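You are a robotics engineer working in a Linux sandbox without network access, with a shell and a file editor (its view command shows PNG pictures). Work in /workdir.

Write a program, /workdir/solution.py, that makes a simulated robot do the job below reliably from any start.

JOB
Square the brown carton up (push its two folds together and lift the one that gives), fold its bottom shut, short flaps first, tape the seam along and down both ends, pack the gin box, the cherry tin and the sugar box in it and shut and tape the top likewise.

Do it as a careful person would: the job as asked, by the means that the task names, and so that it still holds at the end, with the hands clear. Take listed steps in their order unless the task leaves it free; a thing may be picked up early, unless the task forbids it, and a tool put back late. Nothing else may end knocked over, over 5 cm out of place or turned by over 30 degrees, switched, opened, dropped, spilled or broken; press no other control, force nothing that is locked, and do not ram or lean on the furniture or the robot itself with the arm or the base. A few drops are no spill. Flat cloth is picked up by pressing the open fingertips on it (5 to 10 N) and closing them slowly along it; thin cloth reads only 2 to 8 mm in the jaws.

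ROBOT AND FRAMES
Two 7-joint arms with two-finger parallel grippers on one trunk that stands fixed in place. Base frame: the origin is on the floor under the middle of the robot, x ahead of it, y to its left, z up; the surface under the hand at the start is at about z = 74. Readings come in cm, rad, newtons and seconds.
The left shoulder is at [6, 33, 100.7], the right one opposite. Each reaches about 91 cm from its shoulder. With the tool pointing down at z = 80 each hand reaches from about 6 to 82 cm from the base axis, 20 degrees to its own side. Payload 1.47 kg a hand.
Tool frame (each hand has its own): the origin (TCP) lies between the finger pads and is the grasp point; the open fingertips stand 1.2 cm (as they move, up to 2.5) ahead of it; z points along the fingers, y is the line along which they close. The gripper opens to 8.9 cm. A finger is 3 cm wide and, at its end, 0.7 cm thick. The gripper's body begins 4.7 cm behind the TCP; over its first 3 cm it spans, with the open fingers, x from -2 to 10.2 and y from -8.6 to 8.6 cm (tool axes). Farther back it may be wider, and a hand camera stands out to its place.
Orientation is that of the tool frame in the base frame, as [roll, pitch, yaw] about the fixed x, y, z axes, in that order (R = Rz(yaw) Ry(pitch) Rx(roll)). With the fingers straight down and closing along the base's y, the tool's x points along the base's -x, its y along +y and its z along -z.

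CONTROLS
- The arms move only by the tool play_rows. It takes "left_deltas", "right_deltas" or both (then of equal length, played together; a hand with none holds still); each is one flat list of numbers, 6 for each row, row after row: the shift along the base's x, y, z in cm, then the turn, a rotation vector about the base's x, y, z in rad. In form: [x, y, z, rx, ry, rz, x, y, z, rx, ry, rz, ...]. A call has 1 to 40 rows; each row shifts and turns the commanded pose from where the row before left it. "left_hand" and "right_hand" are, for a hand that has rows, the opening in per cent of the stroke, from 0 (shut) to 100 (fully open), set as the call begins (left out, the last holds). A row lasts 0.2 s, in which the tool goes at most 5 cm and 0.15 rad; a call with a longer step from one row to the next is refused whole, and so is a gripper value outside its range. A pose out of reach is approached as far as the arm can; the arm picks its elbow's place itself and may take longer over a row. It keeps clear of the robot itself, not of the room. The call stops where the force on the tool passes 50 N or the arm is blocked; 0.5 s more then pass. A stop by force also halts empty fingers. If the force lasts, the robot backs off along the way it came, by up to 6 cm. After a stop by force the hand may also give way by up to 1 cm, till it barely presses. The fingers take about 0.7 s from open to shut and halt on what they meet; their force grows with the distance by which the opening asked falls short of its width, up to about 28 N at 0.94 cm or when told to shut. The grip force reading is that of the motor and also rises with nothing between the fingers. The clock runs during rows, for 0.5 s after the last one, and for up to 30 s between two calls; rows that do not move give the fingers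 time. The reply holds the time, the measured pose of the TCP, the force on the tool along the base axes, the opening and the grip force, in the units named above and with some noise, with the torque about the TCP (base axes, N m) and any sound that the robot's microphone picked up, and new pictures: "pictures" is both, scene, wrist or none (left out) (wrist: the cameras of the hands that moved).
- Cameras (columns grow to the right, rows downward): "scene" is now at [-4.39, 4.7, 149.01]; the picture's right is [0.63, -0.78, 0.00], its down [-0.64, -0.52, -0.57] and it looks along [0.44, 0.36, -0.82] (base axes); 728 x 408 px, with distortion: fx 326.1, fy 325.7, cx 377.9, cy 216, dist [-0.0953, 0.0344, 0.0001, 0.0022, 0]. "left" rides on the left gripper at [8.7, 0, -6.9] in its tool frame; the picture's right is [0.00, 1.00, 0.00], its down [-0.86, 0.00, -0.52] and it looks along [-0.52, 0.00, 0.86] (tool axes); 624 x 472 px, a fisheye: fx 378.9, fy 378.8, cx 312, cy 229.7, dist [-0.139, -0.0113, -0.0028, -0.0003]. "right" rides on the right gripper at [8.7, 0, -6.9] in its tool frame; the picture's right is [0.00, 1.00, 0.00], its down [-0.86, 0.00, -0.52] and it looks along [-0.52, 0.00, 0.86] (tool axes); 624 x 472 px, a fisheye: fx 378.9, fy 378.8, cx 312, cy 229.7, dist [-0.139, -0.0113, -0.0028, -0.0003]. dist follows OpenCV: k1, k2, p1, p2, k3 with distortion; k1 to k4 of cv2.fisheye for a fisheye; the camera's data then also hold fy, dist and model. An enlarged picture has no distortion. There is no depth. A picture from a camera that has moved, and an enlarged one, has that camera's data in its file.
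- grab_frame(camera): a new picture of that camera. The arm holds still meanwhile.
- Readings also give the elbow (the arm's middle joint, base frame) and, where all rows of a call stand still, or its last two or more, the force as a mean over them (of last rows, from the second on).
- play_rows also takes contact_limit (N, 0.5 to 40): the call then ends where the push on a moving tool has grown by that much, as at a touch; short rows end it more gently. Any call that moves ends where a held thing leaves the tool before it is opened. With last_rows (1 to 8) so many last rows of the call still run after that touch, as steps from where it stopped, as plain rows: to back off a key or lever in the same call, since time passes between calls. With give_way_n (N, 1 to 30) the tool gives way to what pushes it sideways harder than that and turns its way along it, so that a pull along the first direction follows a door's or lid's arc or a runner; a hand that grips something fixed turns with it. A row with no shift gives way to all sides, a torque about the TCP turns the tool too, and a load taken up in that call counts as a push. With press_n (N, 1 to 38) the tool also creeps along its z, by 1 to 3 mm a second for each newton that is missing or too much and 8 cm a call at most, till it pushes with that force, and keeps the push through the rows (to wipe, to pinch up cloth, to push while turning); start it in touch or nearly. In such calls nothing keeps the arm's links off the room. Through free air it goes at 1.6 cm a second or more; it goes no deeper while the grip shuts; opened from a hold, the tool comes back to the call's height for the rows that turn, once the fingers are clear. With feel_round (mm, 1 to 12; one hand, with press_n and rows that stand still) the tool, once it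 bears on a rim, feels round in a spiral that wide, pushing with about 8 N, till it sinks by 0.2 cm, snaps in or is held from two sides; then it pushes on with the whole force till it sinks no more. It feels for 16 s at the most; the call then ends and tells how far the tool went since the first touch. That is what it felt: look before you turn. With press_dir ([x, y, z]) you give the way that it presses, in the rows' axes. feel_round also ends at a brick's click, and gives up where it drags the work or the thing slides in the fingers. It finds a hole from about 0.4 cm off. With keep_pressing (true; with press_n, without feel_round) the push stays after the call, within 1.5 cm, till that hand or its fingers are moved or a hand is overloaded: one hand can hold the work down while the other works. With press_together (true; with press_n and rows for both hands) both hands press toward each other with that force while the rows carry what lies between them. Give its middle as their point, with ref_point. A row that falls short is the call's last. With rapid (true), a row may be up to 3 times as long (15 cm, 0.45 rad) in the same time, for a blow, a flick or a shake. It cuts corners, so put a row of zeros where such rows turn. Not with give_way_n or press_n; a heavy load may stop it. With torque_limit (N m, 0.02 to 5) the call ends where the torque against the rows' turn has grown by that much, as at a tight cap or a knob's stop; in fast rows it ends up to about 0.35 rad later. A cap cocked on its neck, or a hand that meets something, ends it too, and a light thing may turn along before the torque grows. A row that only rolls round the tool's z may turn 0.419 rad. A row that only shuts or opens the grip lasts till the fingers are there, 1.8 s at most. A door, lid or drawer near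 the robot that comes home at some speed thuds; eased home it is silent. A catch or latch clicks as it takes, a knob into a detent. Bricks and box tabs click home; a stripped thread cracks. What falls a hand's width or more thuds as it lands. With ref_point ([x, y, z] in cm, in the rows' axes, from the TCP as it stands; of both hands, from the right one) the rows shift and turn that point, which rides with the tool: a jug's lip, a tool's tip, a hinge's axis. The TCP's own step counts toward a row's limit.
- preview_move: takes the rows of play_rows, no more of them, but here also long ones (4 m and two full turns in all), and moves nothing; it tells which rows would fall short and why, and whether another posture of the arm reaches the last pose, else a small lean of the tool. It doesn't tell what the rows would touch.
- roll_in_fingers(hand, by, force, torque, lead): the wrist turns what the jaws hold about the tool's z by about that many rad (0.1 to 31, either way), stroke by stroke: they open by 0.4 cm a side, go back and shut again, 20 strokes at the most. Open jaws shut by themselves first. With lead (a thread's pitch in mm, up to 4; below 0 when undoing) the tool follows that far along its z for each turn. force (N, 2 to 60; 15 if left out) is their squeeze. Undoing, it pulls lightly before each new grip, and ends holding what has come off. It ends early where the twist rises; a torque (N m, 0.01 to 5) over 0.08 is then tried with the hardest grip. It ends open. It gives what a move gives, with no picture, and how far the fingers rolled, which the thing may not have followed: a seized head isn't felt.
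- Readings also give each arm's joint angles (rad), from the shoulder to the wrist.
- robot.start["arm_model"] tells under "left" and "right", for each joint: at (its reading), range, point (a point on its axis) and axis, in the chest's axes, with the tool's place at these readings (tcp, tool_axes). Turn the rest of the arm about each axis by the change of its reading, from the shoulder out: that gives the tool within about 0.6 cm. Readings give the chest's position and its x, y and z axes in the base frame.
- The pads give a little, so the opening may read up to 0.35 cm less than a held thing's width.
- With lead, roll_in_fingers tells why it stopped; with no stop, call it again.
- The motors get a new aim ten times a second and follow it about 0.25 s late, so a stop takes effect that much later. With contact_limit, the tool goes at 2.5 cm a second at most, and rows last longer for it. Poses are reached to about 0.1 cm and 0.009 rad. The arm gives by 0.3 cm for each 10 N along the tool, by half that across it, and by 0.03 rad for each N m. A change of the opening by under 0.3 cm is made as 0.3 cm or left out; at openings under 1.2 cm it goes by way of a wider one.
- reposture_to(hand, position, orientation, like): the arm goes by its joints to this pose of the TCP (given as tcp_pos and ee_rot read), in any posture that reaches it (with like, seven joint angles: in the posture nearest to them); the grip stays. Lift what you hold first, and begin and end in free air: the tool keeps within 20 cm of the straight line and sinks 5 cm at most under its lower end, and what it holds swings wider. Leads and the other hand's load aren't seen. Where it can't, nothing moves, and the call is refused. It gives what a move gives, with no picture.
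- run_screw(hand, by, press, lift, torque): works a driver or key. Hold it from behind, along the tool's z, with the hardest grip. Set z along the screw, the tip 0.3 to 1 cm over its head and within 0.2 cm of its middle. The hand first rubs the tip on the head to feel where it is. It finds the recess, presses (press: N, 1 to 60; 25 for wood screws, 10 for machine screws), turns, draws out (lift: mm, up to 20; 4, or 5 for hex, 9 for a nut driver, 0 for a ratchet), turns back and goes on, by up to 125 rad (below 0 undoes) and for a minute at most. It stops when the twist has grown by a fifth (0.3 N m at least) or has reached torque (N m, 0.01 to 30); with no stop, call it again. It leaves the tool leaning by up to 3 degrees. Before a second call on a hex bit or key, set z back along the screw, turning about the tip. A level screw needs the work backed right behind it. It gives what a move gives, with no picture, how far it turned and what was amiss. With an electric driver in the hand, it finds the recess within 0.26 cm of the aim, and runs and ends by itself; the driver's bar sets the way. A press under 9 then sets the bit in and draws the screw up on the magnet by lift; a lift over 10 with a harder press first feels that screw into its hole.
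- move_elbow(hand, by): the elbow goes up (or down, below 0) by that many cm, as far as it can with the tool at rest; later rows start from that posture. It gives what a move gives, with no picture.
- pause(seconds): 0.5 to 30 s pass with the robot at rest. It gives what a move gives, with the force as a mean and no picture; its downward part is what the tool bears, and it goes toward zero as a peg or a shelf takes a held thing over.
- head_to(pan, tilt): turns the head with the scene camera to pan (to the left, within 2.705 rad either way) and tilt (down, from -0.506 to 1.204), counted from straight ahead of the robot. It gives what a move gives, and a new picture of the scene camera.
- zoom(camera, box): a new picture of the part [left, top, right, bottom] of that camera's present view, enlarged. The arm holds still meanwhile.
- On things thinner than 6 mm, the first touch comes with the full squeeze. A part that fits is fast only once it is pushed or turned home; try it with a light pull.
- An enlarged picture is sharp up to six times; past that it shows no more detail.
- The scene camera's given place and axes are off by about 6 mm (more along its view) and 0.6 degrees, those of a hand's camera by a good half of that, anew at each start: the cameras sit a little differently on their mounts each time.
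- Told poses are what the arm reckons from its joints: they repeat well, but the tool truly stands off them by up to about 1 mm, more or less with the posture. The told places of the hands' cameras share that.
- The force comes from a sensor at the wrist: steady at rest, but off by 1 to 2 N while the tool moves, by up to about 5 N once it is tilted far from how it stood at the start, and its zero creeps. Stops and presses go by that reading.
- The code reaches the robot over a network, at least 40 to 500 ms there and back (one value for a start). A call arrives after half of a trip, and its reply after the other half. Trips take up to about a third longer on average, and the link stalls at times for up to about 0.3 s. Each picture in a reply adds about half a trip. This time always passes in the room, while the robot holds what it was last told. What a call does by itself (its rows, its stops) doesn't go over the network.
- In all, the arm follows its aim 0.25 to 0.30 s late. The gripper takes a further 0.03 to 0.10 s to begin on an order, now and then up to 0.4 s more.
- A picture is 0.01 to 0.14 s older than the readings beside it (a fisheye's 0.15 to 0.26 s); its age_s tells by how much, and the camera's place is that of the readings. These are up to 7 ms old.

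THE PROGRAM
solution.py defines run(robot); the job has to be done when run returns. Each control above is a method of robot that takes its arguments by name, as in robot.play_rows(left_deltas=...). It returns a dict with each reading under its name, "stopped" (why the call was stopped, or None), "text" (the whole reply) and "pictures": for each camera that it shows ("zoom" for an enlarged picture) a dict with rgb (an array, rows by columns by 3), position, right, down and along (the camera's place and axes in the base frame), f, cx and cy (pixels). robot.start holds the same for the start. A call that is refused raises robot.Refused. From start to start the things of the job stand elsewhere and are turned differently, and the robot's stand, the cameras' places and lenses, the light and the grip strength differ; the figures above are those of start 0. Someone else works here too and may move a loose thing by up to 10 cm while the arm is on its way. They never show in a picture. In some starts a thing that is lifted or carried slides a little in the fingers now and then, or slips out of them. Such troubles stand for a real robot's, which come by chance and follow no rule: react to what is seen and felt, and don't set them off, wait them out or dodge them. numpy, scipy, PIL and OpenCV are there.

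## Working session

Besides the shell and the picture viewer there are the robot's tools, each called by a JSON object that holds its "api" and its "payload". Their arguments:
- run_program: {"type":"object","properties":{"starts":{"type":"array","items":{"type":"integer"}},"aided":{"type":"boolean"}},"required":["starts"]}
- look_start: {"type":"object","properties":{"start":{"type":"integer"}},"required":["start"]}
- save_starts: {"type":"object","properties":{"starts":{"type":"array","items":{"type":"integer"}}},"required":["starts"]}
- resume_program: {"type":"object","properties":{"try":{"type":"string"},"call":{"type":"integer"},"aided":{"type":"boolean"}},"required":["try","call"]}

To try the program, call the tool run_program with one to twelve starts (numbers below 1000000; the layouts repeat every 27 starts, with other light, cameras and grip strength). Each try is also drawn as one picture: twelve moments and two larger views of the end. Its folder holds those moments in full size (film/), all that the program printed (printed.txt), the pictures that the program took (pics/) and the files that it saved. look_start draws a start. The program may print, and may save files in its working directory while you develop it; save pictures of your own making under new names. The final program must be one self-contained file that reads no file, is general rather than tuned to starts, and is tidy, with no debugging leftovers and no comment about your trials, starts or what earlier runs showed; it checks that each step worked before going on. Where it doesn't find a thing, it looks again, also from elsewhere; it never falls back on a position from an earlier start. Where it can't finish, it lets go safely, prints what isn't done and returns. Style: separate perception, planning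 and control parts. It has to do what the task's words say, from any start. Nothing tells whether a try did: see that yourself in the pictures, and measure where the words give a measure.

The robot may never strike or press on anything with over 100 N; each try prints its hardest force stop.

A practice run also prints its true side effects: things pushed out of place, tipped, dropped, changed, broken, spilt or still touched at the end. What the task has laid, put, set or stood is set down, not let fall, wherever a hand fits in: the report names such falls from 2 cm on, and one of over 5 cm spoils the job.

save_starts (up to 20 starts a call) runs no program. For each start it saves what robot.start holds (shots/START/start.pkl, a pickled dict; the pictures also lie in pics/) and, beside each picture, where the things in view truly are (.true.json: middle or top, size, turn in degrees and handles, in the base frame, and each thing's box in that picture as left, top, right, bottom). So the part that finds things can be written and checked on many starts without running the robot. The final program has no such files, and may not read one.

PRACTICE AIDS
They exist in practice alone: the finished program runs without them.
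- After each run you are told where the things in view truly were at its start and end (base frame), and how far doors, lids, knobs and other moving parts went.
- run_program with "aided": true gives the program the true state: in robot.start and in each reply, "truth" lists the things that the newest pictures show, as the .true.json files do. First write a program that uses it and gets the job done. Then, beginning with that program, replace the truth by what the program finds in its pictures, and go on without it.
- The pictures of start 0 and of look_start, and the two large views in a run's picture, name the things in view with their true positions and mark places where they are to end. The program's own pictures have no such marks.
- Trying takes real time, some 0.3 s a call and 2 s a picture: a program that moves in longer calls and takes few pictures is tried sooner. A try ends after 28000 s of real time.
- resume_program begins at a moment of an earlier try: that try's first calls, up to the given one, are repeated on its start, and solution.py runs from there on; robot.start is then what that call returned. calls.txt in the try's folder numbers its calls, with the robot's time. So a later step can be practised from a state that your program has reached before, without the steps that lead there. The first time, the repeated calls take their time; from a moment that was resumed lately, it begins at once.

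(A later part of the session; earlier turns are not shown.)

{"api": "run_program", "payload": {"starts": [63,64,65,66,67,68,69,70,71,72,73,74], "aided": true}}

```text
start 63: the program ran to its end; ended at 1153 s after 649 calls; force stops 0; side effects: none; picture: runs/072_start63/film.png
truly, at the start (base frame, cm): gin box middle [65.4, 31.1, 75.7], turned -21.0 degrees; brown carton inside top [59.9, 10.4, 82.3], turned -100.0 degrees; cherry tin middle [55.7, 41.2, 76.0], turned -155.0 degrees; sugar box middle [51.5, 30.6, 75.7], turned 89.0 degrees; brown carton back bottom flap middle [52.4, -4.5, 75.1], turned to 0.0 degrees (shut 90.0, open 0.0); brown carton right bottom flap middle [52.0, -8.5, 74.5], turned to -0.0 degrees (shut 90.0, open 0.0); brown carton back wall middle [61.4, -6.2, 75.1], turned to 178.0 degrees (shut 90.0, open 0.0); brown carton front bottom flap middle [55.3, 11.2, 74.2], turned to 0.0 degrees (shut 90.0, open 0.0); brown carton left bottom flap middle [56.4, 15.1, 74.8], turned to 0.0 degrees (shut 90.0, open 0.0); brown carton back top flap middle [70.3, -7.8, 75.1], turned to 0.0 degrees (shut 90.0, open 0.0); brown carton left wall middle [65.0, 13.5, 74.8], turned to 2.0 degrees (shut 90.0, open 0.0); brown carton front top flap middle [73.2, 7.9, 74.2], turned to 0.0 degrees (shut 90.0, open 0.0); brown carton left top flap middle [73.6, 11.9, 74.8], turned to 0.0 degrees (shut 90.0, open 0.0); red tape gun middle [73.2, -27.5, 76.9], turned 5.0 degrees
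truly, at the end (base frame, cm): brown carton middle [54.2, 12.1, 79.2], turned -3.0 degrees; gin box middle [53.2, 2.9, 76.4], turned 130.0 degrees; brown carton inside top [53.7, 3.9, 74.8], turned -3.0 degrees; cherry tin middle [46.0, 1.6, 76.7], turned -50.0 degrees; sugar box middle [60.9, 6.0, 76.5], turned -139.0 degrees
truly, parts that move: brown carton back bottom flap turns from 90 (shut) to 0 (open) degrees: 0 at the start, 0 to 90.3 on the way, 90 at the end; brown carton right bottom flap turns from 90 (shut) to 0 (open) degrees: -0 at the start, -0 to 151.5 on the way, 89.7 at the end; brown carton back wall turns from 90 (shut) to 0 (open) degrees: 178 at the start, 45 to 178 on the way, 91.1 at the end; brown carton front bottom flap turns from 90 (shut) to 0 (open) degrees: 0 at the start, -0.3 to 90.3 on the way, 90 at the end; brown carton left bottom flap turns from 90 (shut) to 0 (open) degrees: 0 at the start, 0 to 149.3 on the way, 89.7 at the end; brown carton back top flap turns from 90 (shut) to 0 (open) degrees: 0 at the start, -0.6 to 90.3 on the way, 90.2 at the end; brown carton left wall turns from 90 (shut) to 0 (open) degrees: 2 at the start, 2 to 135 on the way, 88.9 at the end; brown carton front top flap turns from 90 (shut) to 0 (open) degrees: 0 at the start, 0 to 90.3 on the way, 90.2 at the end
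SOUND 123 heard: thud
Beginning a step anew: a move did not get to its end: stopped in row 10 (right hand): the held thing left the tool; the commanded pose is now the measured one.
Beginning a step anew: something is in the way of a hand.
Beginning a step anew: something is in the way of a hand.
TRUE MOVE 166 red tape gun [ 69.1 -33.1  76.9] [ 69.7 -31.7  76.9] 5.0 0
TRUE MOVE 167 red tape gun [ 69.7 -31.7  76.9] [ 70.3 -30.2  76.9] 5.0 0
TRUE MOVE 168 red tape gun [ 70.3 -30.2  76.9] [ 71.  -28.5  76.9] 5.0 0
TRUE MOVE 169 red tape gun [ 71.  -28.5  76.9] [ 71.6 -26.8  76.9] 5.0 0
TRUE MOVE 170 red tape gun [ 71.6 -26.8  76.9] [ 72.2 -25.1  76.9] 6.0 0
Beginning a step anew: a move did not get to its end: stopped in row 6 (right hand): the held thing left the tool; the commanded pose is now the measured one.
Beginning a step anew: the strip is not all there.
The posture was refused left [-1.97 -0.57  1.72  1.68  0.58  1.4  -0.7 ] [ 0.54  0.19 -0.02  1.7   0.    1.26 -0.32]
Beginning a step anew: a move did not get to its end: stopped in row 6 (left hand): the held thing left the tool; the commanded pose is now the measured one.
END after 20 park call 649 real 1783

start 64: the program ran to its end; ended at 824 s after 443 calls; force stops 0; side effects: none; picture: runs/072_start64/film.png
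truly, at the start (base frame, cm): brown carton middle [56.8, 16.0, 74.2], turned -90.0 degrees; gin box middle [68.8, 40.5, 75.7], turned -85.0 degrees; brown carton inside top [52.3, 16.0, 82.3], turned -90.0 degrees; cherry tin middle [53.2, 38.8, 76.0], turned -162.0 degrees; sugar box middle [77.9, 41.8, 75.7], turned -80.0 degrees; brown carton back bottom flap middle [47.7, 0.0, 75.1], turned to 0.0 degrees (shut 90.0, open 0.0); brown carton back wall middle [56.8, 0.0, 75.1], turned to 178.0 degrees (shut 90.0, open 0.0); brown carton front bottom flap middle [47.7, 16.0, 74.2], turned to 0.0 degrees (shut 90.0, open 0.0); brown carton left bottom flap middle [48.0, 20.0, 74.8], turned to 0.0 degrees (shut 90.0, open 0.0); brown carton left wall middle [56.8, 20.0, 74.8], turned to 2.0 degrees (shut 90.0, open 0.0); brown carton back top flap middle [65.9, 0.0, 75.1], turned to 0.0 degrees (shut 90.0, open 0.0); brown carton front top flap middle [65.9, 16.0, 74.2], turned to 0.0 degrees (shut 90.0, open 0.0); brown carton left top flap middle [65.5, 20.0, 74.8], turned to 0.0 degrees (shut 90.0, open 0.0); red tape gun middle [61.7, -21.8, 76.9], turned -2.0 degrees
truly, at the end (base frame, cm): brown carton middle [49.5, 13.9, 79.2], turned 2.0 degrees; gin box middle [49.4, 4.8, 76.4], turned 135.0 degrees; brown carton inside top [49.8, 5.7, 74.8], turned 2.0 degrees; cherry tin middle [42.4, 3.2, 76.7], turned -55.0 degrees; sugar box middle [56.6, 8.8, 76.5], turned -134.0 degrees
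truly, parts that move: brown carton back bottom flap turns from 90 (shut) to 0 (open) degrees: 0 at the start, 0 to 90.3 on the way, 90 at the end; brown carton back wall turns from 90 (shut) to 0 (open) degrees: 178 at the start, 45 to 178 on the way, 91.1 at the end; brown carton front bottom flap turns from 90 (shut) to 0 (open) degrees: 0 at the start, 0 to 90.3 on the way, 90 at the end; brown carton left bottom flap turns from 90 (shut) to 0 (open) degrees: 0 at the start, 0 to 151.6 on the way, 89.7 at the end; brown carton left wall turns from 90 (shut) to 0 (open) degrees: 2 at the start, 2 to 135 on the way, 88.9 at the end; brown carton back top flap turns from 90 (shut) to 0 (open) degrees: 0 at the start, 0 to 90.3 on the way, 90.1 at the end; brown carton front top flap turns from 90 (shut) to 0 (open) degrees: 0 at the start, 0 to 90.3 on the way, 90.2 at the end; brown carton left top flap turns from 90 (shut) to 0 (open) degrees: 0 at the start, 0 to 124.1 on the way, 89.9 at the end
END after 20 park call 443 real 1313

start 65: the program ran to its end; ended at 546 s after 287 calls; force stops 0; side effects: kit carton left top is still touched; kit carton right top is still touched; picture: runs/072_start65/film.png
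truly, at the start (base frame, cm): gin box middle [68.6, 40.5, 75.7], turned -122.0 degrees; brown carton inside top [56.7, 18.9, 82.3], turned -96.0 degrees; cherry tin middle [55.1, 38.0, 76.0], turned 75.0 degrees; sugar box middle [43.1, 39.7, 75.7], turned 179.0 degrees; brown carton back bottom flap middle [50.3, 3.6, 75.1], turned to 0.0 degrees (shut 90.0, open 0.0); brown carton back wall middle [59.3, 2.5, 75.1], turned to 178.0 degrees (shut 90.0, open 0.0); brown carton front bottom flap middle [52.0, 19.4, 74.2], turned to 0.0 degrees (shut 90.0, open 0.0); brown carton back top flap middle [68.4, 1.5, 75.1], turned to 0.0 degrees (shut 90.0, open 0.0); brown carton left bottom flap middle [52.9, 23.4, 74.8], turned to 0.0 degrees (shut 90.0, open 0.0); brown carton left wall middle [61.5, 22.4, 74.8], turned to 2.0 degrees (shut 90.0, open 0.0); brown carton front top flap middle [70.2, 17.4, 74.2], turned to 0.0 degrees (shut 90.0, open 0.0); red tape gun middle [68.1, -22.9, 76.9], turned -6.0 degrees; brown carton left top flap middle [70.2, 21.4, 74.8], turned to 0.0 degrees (shut 90.0, open 0.0)
truly, at the end (base frame, cm): brown carton middle [34.7, 9.4, 71.3], turned 90.0 degrees; gin box middle [68.6, 40.5, 75.7], turned -122.0 degrees; brown carton inside top [33.0, 9.4, 80.4], turned 90.0 degrees; cherry tin middle [55.1, 38.0, 76.0], turned 75.0 degrees; sugar box middle [43.1, 39.7, 75.7], turned 179.0 degrees; brown carton back wall middle [24.3, 10.0, 83.9], turned to 92.4 degrees (shut 90.0, open 0.0); brown carton back bottom flap middle [30.9, 10.0, 84.0], turned to 89.3 degrees (shut 90.0, open 0.0); brown carton right wall middle [29.5, 21.9, 77.6], turned to 87.6 degrees (shut 90.0, open 0.0); brown carton back top flap middle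 [17.3, 10.0, 78.1], turned to 0.3 degrees (shut 90.0, open 0.0)
truly, parts that move: brown carton back bottom flap turns from 90 (shut) to 0 (open) degrees: 0 at the start, 0 to 90.3 on the way, 89.3 at the end; brown carton back wall turns from 90 (shut) to 0 (open) degrees: 178 at the start, 45 to 178 on the way, 92.4 at the end; brown carton front bottom flap turns from 90 (shut) to 0 (open) degrees: 0 at the start, -0.3 to 90.3 on the way, 89.9 at the end; brown carton back top flap turns from 90 (shut) to 0 (open) degrees: 0 at the start, 0 to 2.2 on the way, 0.3 at the end; brown carton left bottom flap turns from 90 (shut) to 0 (open) degrees: 0 at the start, 0 to 155.9 on the way, 90.2 at the end; brown carton left wall turns from 90 (shut) to 0 (open) degrees: 2 at the start, 2 to 135 on the way, 87.6 at the end; brown carton front top flap turns from 90 (shut) to 0 (open) degrees: 0 at the start, 0 to 1.4 on the way, 0.6 at the end; brown carton left top flap turns from 90 (shut) to 0 (open) degrees: 0 at the start, 0 to 1.5 on the way, 1 at the end
SOUND 211 heard: thud
Beginning a step anew: the carton is not to be seen in the shape that it should have.
Beginning a step anew: the carton is not to be seen in the shape that it should have.
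Beginning a step anew: the carton is not to be seen in the shape that it should have.
Beginning a step anew: the carton is not to be seen in the shape that it should have.
Beginning a step anew: the carton is not to be seen in the shape that it should have.
Beginning a step anew: the carton is not to be seen in the shape that it should have.
FAILED in 9 tip_upright
END after 9 tip_upright call 287 real 931

start 66: the program ran to its end; ended at 837 s after 437 calls; force stops 0; side effects: none; picture: runs/072_start66/film.png
truly, at the start (base frame, cm): brown carton middle [52.2, 12.6, 74.2], turned -74.0 degrees; gin box middle [65.3, 41.5, 75.7], turned -49.0 degrees; brown carton inside top [47.9, 11.4, 82.3], turned -74.0 degrees; cherry tin middle [52.6, 45.6, 76.0], turned -25.0 degrees; sugar box middle [40.8, 34.6, 75.7], turned 135.0 degrees; brown carton back wall middle [56.6, -2.8, 75.1], turned to 178.0 degrees (shut 90.0, open 0.0); brown carton back bottom flap middle [47.8, -5.3, 75.1], turned to 0.0 degrees (shut 90.0, open 0.0); brown carton back top flap middle [65.4, -0.3, 75.1], turned to 0.0 degrees (shut 90.0, open 0.0); brown carton front bottom flap middle [43.4, 10.1, 74.2], turned to 0.0 degrees (shut 90.0, open 0.0); brown carton left wall middle [51.1, 16.4, 74.8], turned to 2.0 degrees (shut 90.0, open 0.0); brown carton front top flap middle [61.0, 15.1, 74.2], turned to 0.0 degrees (shut 90.0, open 0.0); brown carton left bottom flap middle [42.7, 14.1, 74.8], turned to 0.0 degrees (shut 90.0, open 0.0); brown carton left top flap middle [59.5, 18.8, 74.8], turned to 0.0 degrees (shut 90.0, open 0.0); red tape gun middle [58.3, -22.8, 76.9], turned -7.0 degrees; leaflet middle [87.3, 3.1, 87.3], turned -87.0 degrees
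truly, at the end (base frame, cm): brown carton middle [49.6, 13.6, 79.2], turned 2.0 degrees; gin box middle [49.0, 4.9, 76.4], turned 137.0 degrees; brown carton inside top [50.0, 5.4, 74.8], turned 2.0 degrees; cherry tin middle [42.5, 2.6, 76.7], turned 84.0 degrees; sugar box middle [56.4, 8.4, 76.5], turned 48.0 degrees
truly, parts that move: brown carton back wall turns from 90 (shut) to 0 (open) degrees: 178 at the start, 45 to 178 on the way, 91.1 at the end; brown carton back bottom flap turns from 90 (shut) to 0 (open) degrees: 0 at the start, 0 to 90.3 on the way, 90 at the end; brown carton back top flap turns from 90 (shut) to 0 (open) degrees: 0 at the start, -0.1 to 90.3 on the way, 90.2 at the end; brown carton front bottom flap turns from 90 (shut) to 0 (open) degrees: 0 at the start, -0.4 to 90.3 on the way, 90 at the end; brown carton left wall turns from 90 (shut) to 0 (open) degrees: 2 at the start, 2 to 135 on the way, 88.9 at the end; brown carton front top flap turns from 90 (shut) to 0 (open) degrees: 0 at the start, 0 to 90.3 on the way, 90.2 at the end; brown carton left bottom flap turns from 90 (shut) to 0 (open) degrees: 0 at the start, 0 to 151.5 on the way, 89.7 at the end; brown carton left top flap turns from 90 (shut) to 0 (open) degrees: 0 at the start, 0 to 123.4 on the way, 90 at the end
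END after 20 park call 437 real 1404

start 67: the program ran to its end; ended at 848 s after 436 calls; force stops 0; side effects: none; picture: runs/072_start67/film.png
truly, at the start (base frame, cm): gin box middle [75.7, 42.1, 75.7], turned -159.0 degrees; brown carton inside top [55.7, 17.1, 82.3], turned -101.0 degrees; cherry tin middle [52.0, 44.4, 76.0], turned -129.0 degrees; sugar box middle [43.1, 39.6, 75.7], turned 110.0 degrees; brown carton back bottom flap middle [48.0, 2.3, 75.1], turned to 0.0 degrees (shut 90.0, open 0.0); brown carton left bottom flap middle [52.3, 21.8, 74.8], turned to 0.0 degrees (shut 90.0, open 0.0); brown carton back wall middle [56.9, 0.5, 75.1], turned to 178.0 degrees (shut 90.0, open 0.0); brown carton front bottom flap middle [51.2, 18.0, 74.2], turned to 0.0 degrees (shut 90.0, open 0.0); brown carton left wall middle [60.9, 20.1, 74.8], turned to 2.0 degrees (shut 90.0, open 0.0); brown carton back top flap middle [65.9, -1.3, 75.1], turned to 0.0 degrees (shut 90.0, open 0.0)
truly, at the end (base frame, cm): brown carton middle [49.6, 13.9, 79.2], turned 2.0 degrees; gin box middle [49.3, 5.0, 76.4], turned -44.0 degrees; brown carton inside top [49.9, 5.7, 74.8], turned 2.0 degrees; cherry tin middle [42.5, 2.7, 76.7], turned -22.0 degrees; sugar box middle [56.7, 8.7, 76.5], turned 48.0 degrees
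truly, parts that move: brown carton back bottom flap turns from 90 (shut) to 0 (open) degrees: 0 at the start, 0 to 90.3 on the way, 90 at the end; brown carton left bottom flap turns from 90 (shut) to 0 (open) degrees: 0 at the start, 0 to 147.8 on the way, 89.7 at the end; brown carton back wall turns from 90 (shut) to 0 (open) degrees: 178 at the start, 45 to 178 on the way, 91.1 at the end; brown carton front bottom flap turns from 90 (shut) to 0 (open) degrees: 0 at the start, -0.2 to 90.3 on the way, 90 at the end; brown carton left wall turns from 90 (shut) to 0 (open) degrees: 2 at the start, 2 to 135 on the way, 88.9 at the end; brown carton back top flap turns from 90 (shut) to 0 (open) degrees: 0 at the start, -0.1 to 90.3 on the way, 90.1 at the end; brown carton left top flap turns from 90 (shut) to 0 (open) degrees: 0 at the start, 0 to 124.1 on the way, 89.9 at the end; brown carton front top flap turns from 90 (shut) to 0 (open) degrees: 0 at the start, 0 to 90.3 on the way, 90.2 at the end
END after 20 park call 436 real 1341

start 68: the program ran to its end; ended at 966 s after 475 calls; force stops 1, the hardest at 57 N; side effects: none; picture: runs/072_start68/film.png
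truly, at the start (base frame, cm): brown carton middle [61.2, 14.7, 74.2], turned -62.0 degrees; gin box middle [74.7, 40.0, 75.7], turned -42.0 degrees; brown carton inside top [57.3, 12.6, 82.3], turned -62.0 degrees; cherry tin middle [62.3, 44.8, 76.0], turned 44.0 degrees; sugar box middle [54.1, 35.9, 75.7], turned -90.0 degrees; brown carton front bottom flap middle [53.1, 10.5, 74.2], turned to 0.0 degrees (shut 90.0, open 0.0); brown carton left bottom flap middle [51.6, 14.2, 74.8], turned to 0.0 degrees (shut 90.0, open 0.0); brown carton back bottom flap middle [60.5, -3.7, 75.1], turned to 0.0 degrees (shut 90.0, open 0.0); brown carton left wall middle [59.4, 18.3, 74.8], turned to 2.0 degrees (shut 90.0, open 0.0); brown carton back wall middle [68.6, 0.5, 75.1], turned to 178.0 degrees (shut 90.0, open 0.0); brown carton left top flap middle [67.1, 22.3, 74.8], turned to 0.0 degrees (shut 90.0, open 0.0); brown carton front top flap middle [69.3, 18.9, 74.2], turned to 0.0 degrees (shut 90.0, open 0.0); brown carton back top flap middle [76.7, 4.7, 75.1], turned to 0.0 degrees (shut 90.0, open 0.0)
truly, at the end (base frame, cm): brown carton middle [59.8, 7.3, 79.2], turned -9.0 degrees; gin box middle [57.8, -1.3, 76.4], turned 124.0 degrees; brown carton inside top [58.6, -0.8, 74.8], turned -9.0 degrees; cherry tin middle [50.9, -2.0, 76.7], turned 141.0 degrees; sugar box middle [65.8, 0.9, 76.5], turned -144.0 degrees
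truly, parts that move: brown carton front bottom flap turns from 90 (shut) to 0 (open) degrees: 0 at the start, -0.1 to 90.3 on the way, 90 at the end; brown carton left bottom flap turns from 90 (shut) to 0 (open) degrees: 0 at the start, 0 to 149.4 on the way, 89.7 at the end; brown carton back bottom flap turns from 90 (shut) to 0 (open) degrees: 0 at the start, 0 to 90.3 on the way, 90 at the end; brown carton left wall turns from 90 (shut) to 0 (open) degrees: 2 at the start, 2 to 135 on the way, 88.9 at the end; brown carton back wall turns from 90 (shut) to 0 (open) degrees: 178 at the start, 45 to 178 on the way, 91.1 at the end; brown carton left top flap turns from 90 (shut) to 0 (open) degrees: 0 at the start, -0.2 to 124.7 on the way, 89.9 at the end; brown carton front top flap turns from 90 (shut) to 0 (open) degrees: 0 at the start, -1.2 to 90.3 on the way, 90.2 at the end; brown carton back top flap turns from 90 (shut) to 0 (open) degrees: 0 at the start, -0.5 to 90.3 on the way, 90.1 at the end
Beginning a step anew: a move did not get to its end: stopped in row 17 (right hand): the force on the tool passed its limit at 57 N (the readings are from after the stop); the commanded pose is now t
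END after 20 park call 475 real 1482

start 69: the program ran to its end; ended at 897 s after 460 calls; force stops 0; side effects: none; picture: runs/072_start69/film.png
truly, at the start (base frame, cm): gin box middle [72.2, 42.8, 75.7], turned 170.0 degrees; brown carton inside top [62.0, 18.3, 82.3], turned -109.0 degrees; cherry tin middle [59.4, 36.4, 76.0], turned 153.0 degrees; sugar box middle [58.4, 45.0, 75.7], turned -3.0 degrees; brown carton right bottom flap middle [51.4, 0.8, 74.5], turned to -0.0 degrees (shut 90.0, open 0.0); brown carton back bottom flap middle [52.3, 4.7, 75.1], turned to 0.0 degrees (shut 90.0, open 0.0); brown carton back wall middle [61.0, 1.7, 75.1], turned to 178.0 degrees (shut 90.0, open 0.0); brown carton left bottom flap middle [59.3, 23.5, 74.8], turned to 0.0 degrees (shut 90.0, open 0.0); brown carton front bottom flap middle [57.6, 19.8, 74.2], turned to 0.0 degrees (shut 90.0, open 0.0); brown carton back top flap middle [69.6, -1.3, 75.1], turned to 0.0 degrees (shut 90.0, open 0.0)
truly, at the end (base frame, cm): brown carton middle [62.0, 5.5, 79.2], turned -11.0 degrees; gin box middle [58.3, -3.3, 76.3], turned -61.0 degrees; cherry tin middle [51.8, -3.5, 76.7], turned -112.0 degrees; sugar box middle [66.8, -1.1, 76.5], turned -147.0 degrees
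truly, parts that move: brown carton right bottom flap turns from 90 (shut) to 0 (open) degrees: -0 at the start, -0 to 150.9 on the way, 89.7 at the end; brown carton back bottom flap turns from 90 (shut) to 0 (open) degrees: 0 at the start, 0 to 90.3 on the way, 90 at the end; brown carton back wall turns from 90 (shut) to 0 (open) degrees: 178 at the start, 45 to 178 on the way, 91.1 at the end; brown carton left bottom flap turns from 90 (shut) to 0 (open) degrees: 0 at the start, 0 to 149.8 on the way, 89.7 at the end; brown carton front bottom flap turns from 90 (shut) to 0 (open) degrees: 0 at the start, -0.3 to 90.3 on the way, 90 at the end; brown carton back top flap turns from 90 (shut) to 0 (open) degrees: 0 at the start, -0.1 to 90.3 on the way, 90.2 at the end; brown carton left wall turns from 90 (shut) to 0 (open) degrees: 2 at the start, 2 to 135 on the way, 88.9 at the end; brown carton left top flap turns from 90 (shut) to 0 (open) degrees: 0 at the start, 0 to 123.1 on the way, 90 at the end
END after 20 park call 460 real 1446

start 70: the program ran to its end; ended at 921 s after 451 calls; force stops 0; side effects: none; picture: runs/072_start70/film.png
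truly, at the start (base frame, cm): brown carton middle [57.7, 17.8, 74.2], turned -80.0 degrees; gin box middle [67.7, 40.8, 75.7], turned 86.0 degrees; brown carton inside top [53.3, 17.1, 82.3], turned -80.0 degrees; cherry tin middle [58.0, 39.6, 76.0], turned -83.0 degrees; sugar box middle [45.3, 42.4, 75.7], turned 160.0 degrees; brown carton back bottom flap middle [51.4, 0.5, 75.1], turned to 0.0 degrees (shut 90.0, open 0.0); brown carton front bottom flap middle [48.7, 16.3, 74.2], turned to 0.0 degrees (shut 90.0, open 0.0); brown carton back wall middle [60.4, 2.1, 75.1], turned to 178.0 degrees (shut 90.0, open 0.0); brown carton left bottom flap middle [48.4, 20.3, 74.8], turned to 0.0 degrees (shut 90.0, open 0.0); brown carton left wall middle [57.0, 21.8, 74.8], turned to 2.0 degrees (shut 90.0, open 0.0); brown carton back top flap middle [69.4, 3.6, 75.1], turned to 0.0 degrees (shut 90.0, open 0.0); brown carton front top flap middle [66.7, 19.4, 74.2], turned to 0.0 degrees (shut 90.0, open 0.0); brown carton left top flap middle [65.6, 23.3, 74.8], turned to 0.0 degrees (shut 90.0, open 0.0); red tape gun middle [61.6, -19.0, 76.9], turned -10.0 degrees
truly, at the end (base frame, cm): brown carton middle [49.7, 13.9, 79.2], turned 1.0 degrees; gin box middle [49.2, 5.1, 76.4], turned -45.0 degrees; brown carton inside top [49.9, 5.7, 74.8], turned 1.0 degrees; cherry tin middle [42.6, 3.0, 76.7], turned 24.0 degrees; sugar box middle [56.8, 8.7, 76.5], turned 47.0 degrees
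truly, parts that move: brown carton back bottom flap turns from 90 (shut) to 0 (open) degrees: 0 at the start, 0 to 90.3 on the way, 90 at the end; brown carton front bottom flap turns from 90 (shut) to 0 (open) degrees: 0 at the start, -0.3 to 90.3 on the way, 90 at the end; brown carton back wall turns from 90 (shut) to 0 (open) degrees: 178 at the start, 45 to 178 on the way, 91.1 at the end; brown carton left bottom flap turns from 90 (shut) to 0 (open) degrees: 0 at the start, 0 to 151 on the way, 89.7 at the end; brown carton left wall turns from 90 (shut) to 0 (open) degrees: 2 at the start, 2 to 135 on the way, 88.9 at the end; brown carton back top flap turns from 90 (shut) to 0 (open) degrees: 0 at the start, -0.4 to 90.3 on the way, 90.1 at the end; brown carton front top flap turns from 90 (shut) to 0 (open) degrees: 0 at the start, 0 to 90.3 on the way, 90.3 at the end; brown carton left top flap turns from 90 (shut) to 0 (open) degrees: 0 at the start, 0 to 123.9 on the way, 90 at the end
TRUE MOVE 227 gin box [67.7 40.8 75.7] [69.7 32.9 75.7] 84.0 0
Beginning a step anew: the gin box is not between the fingers.
END after 20 park call 451 real 1425

start 71: the program ran to its end; ended at 567 s after 264 calls; force stops 1, the hardest at 62 N; side effects: none; picture: runs/072_start71/film.png
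truly, at the start (base frame, cm): brown carton middle [50.8, 13.4, 74.2], turned -75.0 degrees; gin box middle [72.8, 44.0, 75.7], turned -76.0 degrees; brown carton inside top [46.5, 12.3, 82.3], turned -75.0 degrees; cherry tin middle [44.6, 40.4, 76.0], turned 13.0 degrees; sugar box middle [44.5, 32.6, 75.7], turned -3.0 degrees; brown carton back bottom flap middle [46.1, -4.4, 75.1], turned to 0.0 degrees (shut 90.0, open 0.0); brown carton back wall middle [54.9, -2.0, 75.1], turned to 178.0 degrees (shut 90.0, open 0.0); brown carton front bottom flap middle [41.9, 11.0, 74.2], turned to 0.0 degrees (shut 90.0, open 0.0); brown carton left bottom flap middle [41.3, 15.0, 74.8], turned to 0.0 degrees (shut 90.0, open 0.0); brown carton left wall middle [49.7, 17.3, 74.8], turned to 2.0 degrees (shut 90.0, open 0.0); brown carton back top flap middle [63.8, 0.4, 75.1], turned to 0.0 degrees (shut 90.0, open 0.0); brown carton front top flap middle [59.6, 15.8, 74.2], turned to 0.0 degrees (shut 90.0, open 0.0); brown carton left top flap middle [58.1, 19.6, 74.8], turned to 0.0 degrees (shut 90.0, open 0.0); red tape gun middle [58.6, -20.3, 76.9], turned 3.0 degrees
truly, at the end (base frame, cm): brown carton middle [50.0, -2.5, 87.1], turned 1.0 degrees; gin box middle [72.8, 44.0, 75.7], turned -76.0 degrees; brown carton inside top [49.9, 5.6, 91.6], turned 1.0 degrees; cherry tin middle [44.6, 40.4, 76.0], turned 13.0 degrees; sugar box middle [44.5, 32.6, 75.7], turned -3.0 degrees; brown carton back bottom flap middle [50.4, 10.8, 94.9], turned to 48.3 degrees (shut 90.0, open 0.0); brown carton left bottom flap middle [42.1, 5.3, 91.9], turned to 89.2 degrees (shut 90.0, open 0.0); brown carton left wall middle [38.0, 5.4, 87.1], turned to 87.6 degrees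 (shut 90.0, open 0.0); brown carton back wall middle [50.4, 13.8, 87.1], turned to 92.4 degrees (shut 90.0, open 0.0); red tape gun middle [47.2, -28.7, 80.1], turned 66.0 degrees
truly, parts that move: brown carton back bottom flap turns from 90 (shut) to 0 (open) degrees: 0 at the start, 0 to 90 on the way, 48.3 at the end; brown carton back wall turns from 90 (shut) to 0 (open) degrees: 178 at the start, 45 to 178 on the way, 92.4 at the end; brown carton front bottom flap turns from 90 (shut) to 0 (open) degrees: 0 at the start, -0.1 to 90 on the way, 48.3 at the end; brown carton left bottom flap turns from 90 (shut) to 0 (open) degrees: 0 at the start, 0 to 150.6 on the way, 89.2 at the end; brown carton left wall turns from 90 (shut) to 0 (open) degrees: 2 at the start, 2 to 135 on the way, 87.6 at the end; brown carton back top flap turns from 90 (shut) to 0 (open) degrees: 0 at the start, 0 to 0.7 on the way, 0.7 at the end; brown carton front top flap turns from 90 (shut) to 0 (open) degrees: 0 at the start, 0 to 0.3 on the way, 0.1 at the end; brown carton left top flap turns from 90 (shut) to 0 (open) degrees: 0 at the start, 0 to 0 on the way, 0 at the end
SOUND 124 heard: thud
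Beginning a step anew: a move did not get to its end: stopped in row 10 (right hand): the held thing left the tool; the commanded pose is now the measured one.
Beginning a step anew: the tape gun is not between the fingers.
TRUE MOVE 144 red tape gun [ 58.8 -29.2  78.6] [ 60.1 -27.   76.7] 12.0 176
TRUE MOVE 166 red tape gun [ 51.4 -24.5  82.3] [ 47.4 -29.3  80.1] 49.0 90
Beginning a step anew: something is in the way of a hand.
Beginning a step anew: a move did not get to its end: stopped in row 2 (right hand): the force on the tool passed its limit at 62 N (the readings are from after the stop); the commanded pose is now th
Beginning a step anew: something is in the way of a hand.
TRUE MOVE 214 red tape gun [ 47.1 -28.9  80.1] [ 48.  -27.9  80.2] 50.0 90
TRUE MOVE 215 red tape gun [ 48.  -27.9  80.2] [ 48.9 -27.1  80.9] 53.0 90
TRUE MOVE 216 red tape gun [ 48.9 -27.1  80.9] [ 49.7 -26.2  81.5] 54.0 90
TRUE MOVE 218 red tape gun [ 50.2 -25.5  81.7] [ 50.9 -24.6  82.2] 55.0 90
TRUE MOVE 220 red tape gun [ 50.9 -24.6  82.2] [ 48.5 -28.3  80.2] 63.0 90
Beginning a step anew: something is in the way of a hand.
TRUE MOVE 248 red tape gun [ 48.4 -27.8  80.2] [ 49.3 -27.2  81. ] 70.0 87
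TRUE MOVE 249 red tape gun [ 49.3 -27.2  81. ] [ 50.2 -26.3  81.6] 73.0 83
TRUE MOVE 250 red tape gun [ 50.2 -26.3  81.6] [ 50.9 -25.4  82. ] 74.0 81
TRUE MOVE 251 red tape gun [ 50.9 -25.4  82. ] [ 51.6 -24.4  82.5] 76.0 79
TRUE MOVE 253 red tape gun [ 51.6 -24.4  82.5] [ 47.2 -28.6  80.1] 66.0 90
FAILED in 6 tape
END after 6 tape call 264 real 802

start 72: the program ran to its end; ended at 1020 s after 510 calls; force stops 0; side effects: none; picture: runs/072_start72/film.png
truly, at the start (base frame, cm): brown carton middle [37.8, 24.4, 74.2], turned -92.0 degrees; gin box middle [58.6, 54.4, 75.7], turned 1.0 degrees; brown carton inside top [33.4, 24.6, 82.3], turned -92.0 degrees; cherry tin middle [39.1, 51.5, 76.0], turned -19.0 degrees; sugar box middle [28.7, 46.4, 75.7], turned 6.0 degrees; red tape gun middle [47.4, -10.5, 76.9], turned -19.0 degrees; brown carton back top flap middle [46.3, 8.0, 75.1], turned to 0.0 degrees (shut 90.0, open 0.0); brown carton back wall middle [37.2, 8.4, 75.1], turned to 178.0 degrees (shut 90.0, open 0.0); leaflet middle [75.3, 16.8, 87.3], turned -89.0 degrees; brown carton front top flap middle [47.0, 24.0, 74.2], turned to 0.0 degrees (shut 90.0, open 0.0); brown carton back bottom flap middle [28.0, 8.8, 75.1], turned to 0.0 degrees (shut 90.0, open 0.0); brown carton left top flap middle [46.7, 28.0, 74.8], turned to 0.0 degrees (shut 90.0, open 0.0); brown carton left wall middle [38.0, 28.4, 74.8], turned to 2.0 degrees (shut 90.0, open 0.0); brown carton left bottom flap middle [29.3, 28.8, 74.8], turned to 0.0 degrees (shut 90.0, open 0.0); brown carton front bottom flap middle [28.7, 24.8, 74.2], turned to 0.0 degrees (shut 90.0, open 0.0); bar caddy middle [47.4, -36.5, 76.9], turned -90.0 degrees
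truly, at the end (base frame, cm): brown carton middle [44.1, 21.4, 79.2], turned 15.0 degrees; gin box middle [46.9, 14.2, 76.4], turned -31.0 degrees; brown carton inside top [46.2, 13.5, 74.8], turned 15.0 degrees; cherry tin middle [52.8, 17.7, 76.7], turned -77.0 degrees; sugar box middle [40.6, 9.0, 76.5], turned 60.0 degrees; brown carton left top flap middle [38.4, 11.6, 83.9], turned to 89.9 degrees (shut 90.0, open 0.0); brown carton front top flap middle [45.1, 17.5, 84.3], turned to 90.2 degrees (shut 90.0, open 0.0); brown carton left wall middle [34.5, 10.4, 79.2], turned to 88.9 degrees (shut 90.0, open 0.0)
truly, parts that move: brown carton back top flap turns from 90 (shut) to 0 (open) degrees: 0 at the start, -0.1 to 90.3 on the way, 90.2 at the end; brown carton back wall turns from 90 (shut) to 0 (open) degrees: 178 at the start, 45 to 178 on the way, 91.1 at the end; brown carton front top flap turns from 90 (shut) to 0 (open) degrees: 0 at the start, 0 to 90.3 on the way, 90.2 at the end; brown carton back bottom flap turns from 90 (shut) to 0 (open) degrees: 0 at the start, 0 to 90.3 on the way, 90 at the end; brown carton left top flap turns from 90 (shut) to 0 (open) degrees: 0 at the start, 0 to 126.1 on the way, 89.9 at the end; brown carton left wall turns from 90 (shut) to 0 (open) degrees: 2 at the start, 2 to 135 on the way, 88.9 at the end; brown carton left bottom flap turns from 90 (shut) to 0 (open) degrees: 0 at the start, 0 to 151 on the way, 89.7 at the end; brown carton front bottom flap turns from 90 (shut) to 0 (open) degrees: 0 at the start, -0.3 to 90.3 on the way, 90 at the end
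SOUND short time_s: 841.1
left_tcp_pos: [23.02, 31.99, 115.97]
left_ee_rot: [-3.141, -0.003, -0.264]
left_wrist_force: [0.2, -0.6, -1.1]
left_ft_torque: [0.11, 0.03, -0.01]
left_gripper_width: 0.0
lef
Beginning a step anew: a move has ended short.
SOUND short time_s: 866.0
left_tcp_pos: [23.0, 31.99, 115.98]
left_ee_rot: [-3.141, -0.003, -0.264]
left_wrist_force: [0.3, -0.4, -1.2]
left_ft_torque: [0.08, 0.03, 0.0]
left_gripper_width: 2.01
left_
Beginning a step anew: a move has ended short.
SOUND short time_s: 888.6
left_tcp_pos: [23.0, 32.0, 115.98]
left_ee_rot: [-3.141, -0.003, -0.264]
left_wrist_force: [0.3, -0.3, -1.2]
left_ft_torque: [0.06, 0.04, 0.0]
left_gripper_width: 2.01
left_g
Beginning a step anew: a move has ended short.
SOUND short time_s: 911.0
left_tcp_pos: [23.0, 31.99, 115.98]
left_ee_rot: [-3.141, -0.003, -0.264]
left_wrist_force: [0.1, -1.0, -1.1]
left_ft_torque: [0.15, 0.01, -0.01]
left_gripper_width: 2.01
lef
Beginning a step anew: a move has ended short.
SOUND short time_s: 933.4
left_tcp_pos: [22.99, 31.99, 115.98]
left_ee_rot: [-3.141, -0.003, -0.264]
left_wrist_force: [-0.1, -0.8, -1.2]
left_ft_torque: [0.14, -0.02, 0.0]
left_gripper_width: 2.01
le
Beginning a step anew: a move has ended short.
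SOUND short time_s: 956.2
left_tcp_pos: [23.0, 32.0, 115.98]
left_ee_rot: [-3.141, -0.003, -0.264]
left_wrist_force: [0.0, -0.7, -1.4]
left_ft_torque: [0.11, -0.01, 0.0]
left_gripper_width: 2.01
left_
Beginning a step anew: a move has ended short.
SOUND short time_s: 978.6
left_tcp_pos: [22.99, 32.0, 115.98]
left_ee_rot: [-3.141, -0.003, -0.264]
left_wrist_force: [-0.2, -0.7, -1.5]
left_ft_torque: [0.12, -0.04, 0.0]
left_gripper_width: 2.01
lef
FAILED in 19 return_gun
The gun has to swing [ 2.19 -0.96 -1.16  2.07  2.15 -0.5  -0.87]
The posture was refused right [ 2.19 -0.96 -1.16  2.07  2.15 -0.5  -0.87] [ 0.81 -0.34  0.02  2.51 -0.98  0.88  1.77]
END after 19 return_gun call 510 real 1590

start 73: the program ran to its end; ended at 922 s after 456 calls; force stops 0; side effects: none; picture: runs/072_start73/film.png
truly, at the start (base frame, cm): gin box middle [75.1, 27.7, 75.7], turned -3.0 degrees; brown carton inside top [60.2, 11.1, 82.3], turned -90.0 degrees; cherry tin middle [63.4, 34.1, 76.0], turned 168.0 degrees; sugar box middle [50.2, 28.2, 75.7], turned 70.0 degrees; brown carton back bottom flap middle [55.7, -5.0, 75.1], turned to 0.0 degrees (shut 90.0, open 0.0); brown carton right bottom flap middle [56.1, -9.0, 74.5], turned to -0.0 degrees (shut 90.0, open 0.0); brown carton back wall middle [64.8, -4.9, 75.1], turned to 178.0 degrees (shut 90.0, open 0.0); brown carton front bottom flap middle [55.6, 11.0, 74.2], turned to 0.0 degrees (shut 90.0, open 0.0); brown carton left bottom flap middle [55.9, 15.0, 74.8], turned to 0.0 degrees (shut 90.0, open 0.0); red tape gun middle [65.2, -22.7, 76.9], turned -12.0 degrees; brown carton back top flap middle [73.9, -4.8, 75.1], turned to 0.0 degrees (shut 90.0, open 0.0); brown carton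 left wall middle [64.7, 15.1, 74.8], turned to 2.0 degrees (shut 90.0, open 0.0); brown carton front top flap middle [73.8, 11.1, 74.2], turned to 0.0 degrees (shut 90.0, open 0.0); brown carton left top flap middle [73.4, 15.2, 74.8], turned to 0.0 degrees (shut 90.0, open 0.0)
truly, at the end (base frame, cm): brown carton middle [53.6, 11.9, 79.2], turned -2.0 degrees; gin box middle [52.6, 3.2, 76.4], turned 131.0 degrees; brown carton inside top [53.3, 3.8, 74.8], turned -2.0 degrees; cherry tin middle [45.8, 1.5, 76.7], turned -89.0 degrees; sugar box middle [60.2, 6.0, 76.5], turned 42.0 degrees
truly, parts that move: brown carton back bottom flap turns from 90 (shut) to 0 (open) degrees: 0 at the start, 0 to 90.3 on the way, 90 at the end; brown carton right bottom flap turns from 90 (shut) to 0 (open) degrees: -0 at the start, -0 to 153 on the way, 89.7 at the end; brown carton back wall turns from 90 (shut) to 0 (open) degrees: 178 at the start, 45 to 178 on the way, 91.2 at the end; brown carton front bottom flap turns from 90 (shut) to 0 (open) degrees: 0 at the start, -0.1 to 90.3 on the way, 90 at the end; brown carton left bottom flap turns from 90 (shut) to 0 (open) degrees: 0 at the start, 0 to 150.1 on the way, 89.7 at the end; brown carton back top flap turns from 90 (shut) to 0 (open) degrees: 0 at the start, -0.7 to 90.3 on the way, 90.1 at the end; brown carton left wall turns from 90 (shut) to 0 (open) degrees: 2 at the start, 2 to 135 on the way, 88.8 at the end; brown carton front top flap turns from 90 (shut) to 0 (open) degrees: 0 at the start, 0 to 90.3 on the way, 90.2 at the end
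END after 20 park call 456 real 1501

start 74: the program ran to its end; ended at 885 s after 433 calls; force stops 0; side effects: none; picture: runs/072_start74/film.png
truly, at the start (base frame, cm): gin box middle [68.8, 40.5, 75.7], turned -85.0 degrees; brown carton inside top [52.3, 16.0, 82.3], turned -90.0 degrees; cherry tin middle [59.5, 36.7, 76.0], turned -126.0 degrees; sugar box middle [41.7, 36.4, 75.7], turned 83.0 degrees; brown carton back wall middle [56.8, 0.0, 75.1], turned to 178.0 degrees (shut 90.0, open 0.0); brown carton back bottom flap middle [47.7, 0.0, 75.1], turned to 0.0 degrees (shut 90.0, open 0.0); brown carton back top flap middle [65.9, 0.0, 75.1], turned to 0.0 degrees (shut 90.0, open 0.0); brown carton front bottom flap middle [47.7, 16.0, 74.2], turned to 0.0 degrees (shut 90.0, open 0.0); brown carton left wall middle [56.8, 20.0, 74.8], turned to 2.0 degrees (shut 90.0, open 0.0); brown carton front top flap middle [65.9, 16.0, 74.2], turned to 0.0 degrees (shut 90.0, open 0.0); brown carton left bottom flap middle [48.1, 20.0, 74.8], turned to 0.0 degrees (shut 90.0, open 0.0); brown carton left top flap middle [65.5, 20.0, 74.8], turned to 0.0 degrees (shut 90.0, open 0.0); red tape gun middle [61.7, -21.8, 76.9], turned -2.0 degrees; leaflet middle [96.2, 8.0, 87.3], turned -90.0 degrees
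truly, at the end (base frame, cm): brown carton middle [49.7, 14.0, 79.2], turned 2.0 degrees; gin box middle [49.6, 4.9, 76.4], turned 137.0 degrees; brown carton inside top [50.0, 5.8, 74.8], turned 2.0 degrees; cherry tin middle [42.8, 2.9, 76.7], turned -18.0 degrees; sugar box middle [57.0, 8.9, 76.5], turned 47.0 degrees
truly, parts that move: brown carton back wall turns from 90 (shut) to 0 (open) degrees: 178 at the start, 45 to 178 on the way, 91.2 at the end; brown carton back bottom flap turns from 90 (shut) to 0 (open) degrees: 0 at the start, 0 to 90.3 on the way, 90 at the end; brown carton back top flap turns from 90 (shut) to 0 (open) degrees: 0 at the start, -0.2 to 90.3 on the way, 90.1 at the end; brown carton front bottom flap turns from 90 (shut) to 0 (open) degrees: 0 at the start, -0.3 to 90.3 on the way, 90 at the end; brown carton left wall turns from 90 (shut) to 0 (open) degrees: 2 at the start, 2 to 135 on the way, 88.8 at the end; brown carton front top flap turns from 90 (shut) to 0 (open) degrees: 0 at the start, 0 to 90.3 on the way, 90.3 at the end; brown carton left bottom flap turns from 90 (shut) to 0 (open) degrees: 0 at the start, 0 to 150.9 on the way, 89.7 at the end; brown carton left top flap turns from 90 (shut) to 0 (open) degrees: 0 at the start, 0 to 124.6 on the way, 90 at the end
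END after 20 park call 433 real 1384
```

```bash
cd /workdir; sed -n '/== 7/,$p' runs/072_start65/log.txt | cut -c1-260 | head -70
```

```text
== 7 return_gun call 183 t 339.9
  slip h [ 0.04 -0.02 -0.19] about v -1.3 about w -0.1
laid t 358.8 | l [23.0, 32.05, 116.01] F[-0.1, -0.3, 0.5] w0.0 | r [63.22, -24.06, 76.98] F[0.4, -0.5, -1.7] w2.2
sight tape gun (58.9 -23.7 -5.7) (59.2 -23.7 -5.7) 0.93 0.04
== 8 tip_on_end call 196 t 362.6
choose [-20.4    0.    -1.49  -1.24   1.75   4.3 ]
carton (51.2 6.0 3.1) -> (51.2 6.0 3.1) q0.96 h0.00 k1.00 err 0.23 -0.04 z87.1 yaw -0.4
clamp t 381.4 | l [50.05, 16.57, 88.49] F[-2.1, 7.5, 3.0] w5.0 | r [51.23, -4.62, 88.39] F[0.2, -7.8, 1.4] w5.0
lower t 387.4 | l [49.41, 19.87, 87.16] F[1.9, 10.8, 3.0] w5.0 | r [49.41, -1.33, 87.01] F[-1.2, -11.8, 1.0] w5.04
carton (48.0 9.2 0.0) -> (47.7 8.9 -0.9) q0.92 h0.00 k0.99 err -0.28 -0.37 z86.3 yaw -0.9
== 9 tip_upright call 207 t 390.1
choose [-20.34   4.41]
SOUND 211 heard: thud
carton (47.7 8.9 -0.9) -> (20.4 6.7 0.1) q0.00 h0.40 k-9.60 err -9.31 -2.77 z77.6 yaw 0.1
carton (47.7 8.9 -0.9) -> (20.3 6.8 0.1) q0.00 h0.40 k-9.93 err -9.31 -2.74 z77.7 yaw 3.3
carton (47.7 8.9 -0.9) -> (20.4 10.9 69.3) q0.00 h0.01 k-466.10 err -9.21 1.42 z77.7 yaw -17.4
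Beginning a step anew: the carton is not to be seen in the shape that it should have.
Traceback (most recent call last):
  File "solution.py", line 1606, in find_carton
    self.stand_back()
    ~~~~~~~~~~~~~~~^^
  File "solution.py", line 1620, in stand_back
    raise Trouble('the carton is not to be seen in the shape that it should have')
<run_path>.Trouble: the carton is not to be seen in the shape that it should have

TROUBLE t 413.1 | l [22.97, 31.96, 115.92] F[-0.2, -0.1, 0.3] w4.97 | r [23.0, -33.02, 116.01] F[0.0, -0.3, -0.3] w4.97
  # TROUBLE bB=90 bW=92 rW=88 | ([34.9, 9.2, 71.4], 90.0, 40)
choose [-20.34   4.41]
carton (47.7 8.9 -0.9) -> (20.5 6.0 0.7) q0.00 h0.28 k-10.93 err -9.10 -3.57 z77.6 yaw 0.7
carton (47.7 8.9 -0.9) -> (20.5 5.6 0.9) q0.00 h0.29 k-11.70 err -9.16 -4.00 z77.7 yaw 4.8
carton (47.7 8.9 -0.9) -> (17.7 2.8 49.3) q0.00 h0.22 k-464.72 err -12.00 -6.73 z77.7 yaw -36.9
Beginning a step anew: the carton is not to be seen in the shape that it should have.
Traceback (most recent call last):
  File "solution.py", line 1606, in find_carton
    self.stand_back()
    ~~~~~~~~~~~~~~~^^
  File "solution.py", line 1620, in stand_back
    raise Trouble('the carton is not to be seen in the shape that it should have')
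<run_path>.Trouble: the carton is not to be seen in the shape that it should have

TROUBLE t 434.9 | l [23.0, 32.01, 115.99] F[0.1, -0.3, 0.3] w4.97 | r [22.96, -32.98, 115.98] F[0.0, -0.4, -0.3] w4.97
  # TROUBLE bB=90 bW=92 rW=88 | ([34.9, 9.2, 71.4], 90.0, 40)
choose [-20.34   4.41]
carton (47.7 8.9 -0.9) -> (49.1 -21.1 58.5) q0.00 h0.93 k-39.24 err 19.50 -30.61 z77.6 yaw -31.5
carton (47.7 8.9 -0.9) -> (20.0 6.3 0.2) q0.00 h0.53 k-10.92 err -9.65 -3.30 z77.6 yaw 3.5
carton (47.7 8.9 -0.9) -> (19.9 6.6 -0.0) q0.00 h0.22 k-12.77 err -9.68 -2.98 z77.6 yaw 3.3
Beginning a step anew: the carton is not to be seen in the shape that it should have.
Traceback (most recent call last):
  File "solution.py", line 1606, in find_carton
    self.stand_back()
    ~~~~~~~~~~~~~~~^^
  File "solution.py", line 1620, in stand_back
    raise Trouble('the carton is not to be seen in the shape that it should have')
<run_path>.Trouble: the carton is not to be seen in the shape that it should have

TROUBLE t 456.2 | l [23.0, 32.02, 115.99] F[-0.1, -0.5, 0.7] w4.97 | r [22.99, -33.01, 115.97] F[0.0, -0.7, -0.1] w4.97
  # TROUBLE bB=90 bW=92 rW=88 | ([34.8, 9.3, 71.3], 90.0, 40)
choose [-20.34   4.41]
carton (47.7 8.9 -0.9) -> (17.0 11.0 90.9) q0.00 h0.37 k-10.43 err -12.58 1.43 z77.6 yaw 0.9
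carton (47.7 8.9 -0.9) -> (17.0 11.0 90.8) q0.00 h0.37 k-10.56 err -12.59 1.42 z77.6 yaw 4.1
carton (47.7 8.9 -0.9) -> (21.5 4.0 -37.1) q0.00 h0.01 k-470.45 err -8.09 -5.62 z77.6 yaw -33.8
Beginning a step anew: the carton is not to be seen in the shape that it should have.
Traceback (most recent call last):
  File "solution.py", line 1606, in find_carton
    self.stand_back()
    ~~~~~~~~~~~~~~~^^
  File "solution.py", line 1620, in stand_back
    raise Trouble('the carton is not to be seen in the shape that it should have')
<run_path>.Trouble: the carton is not to be seen in the shape that it should have
```

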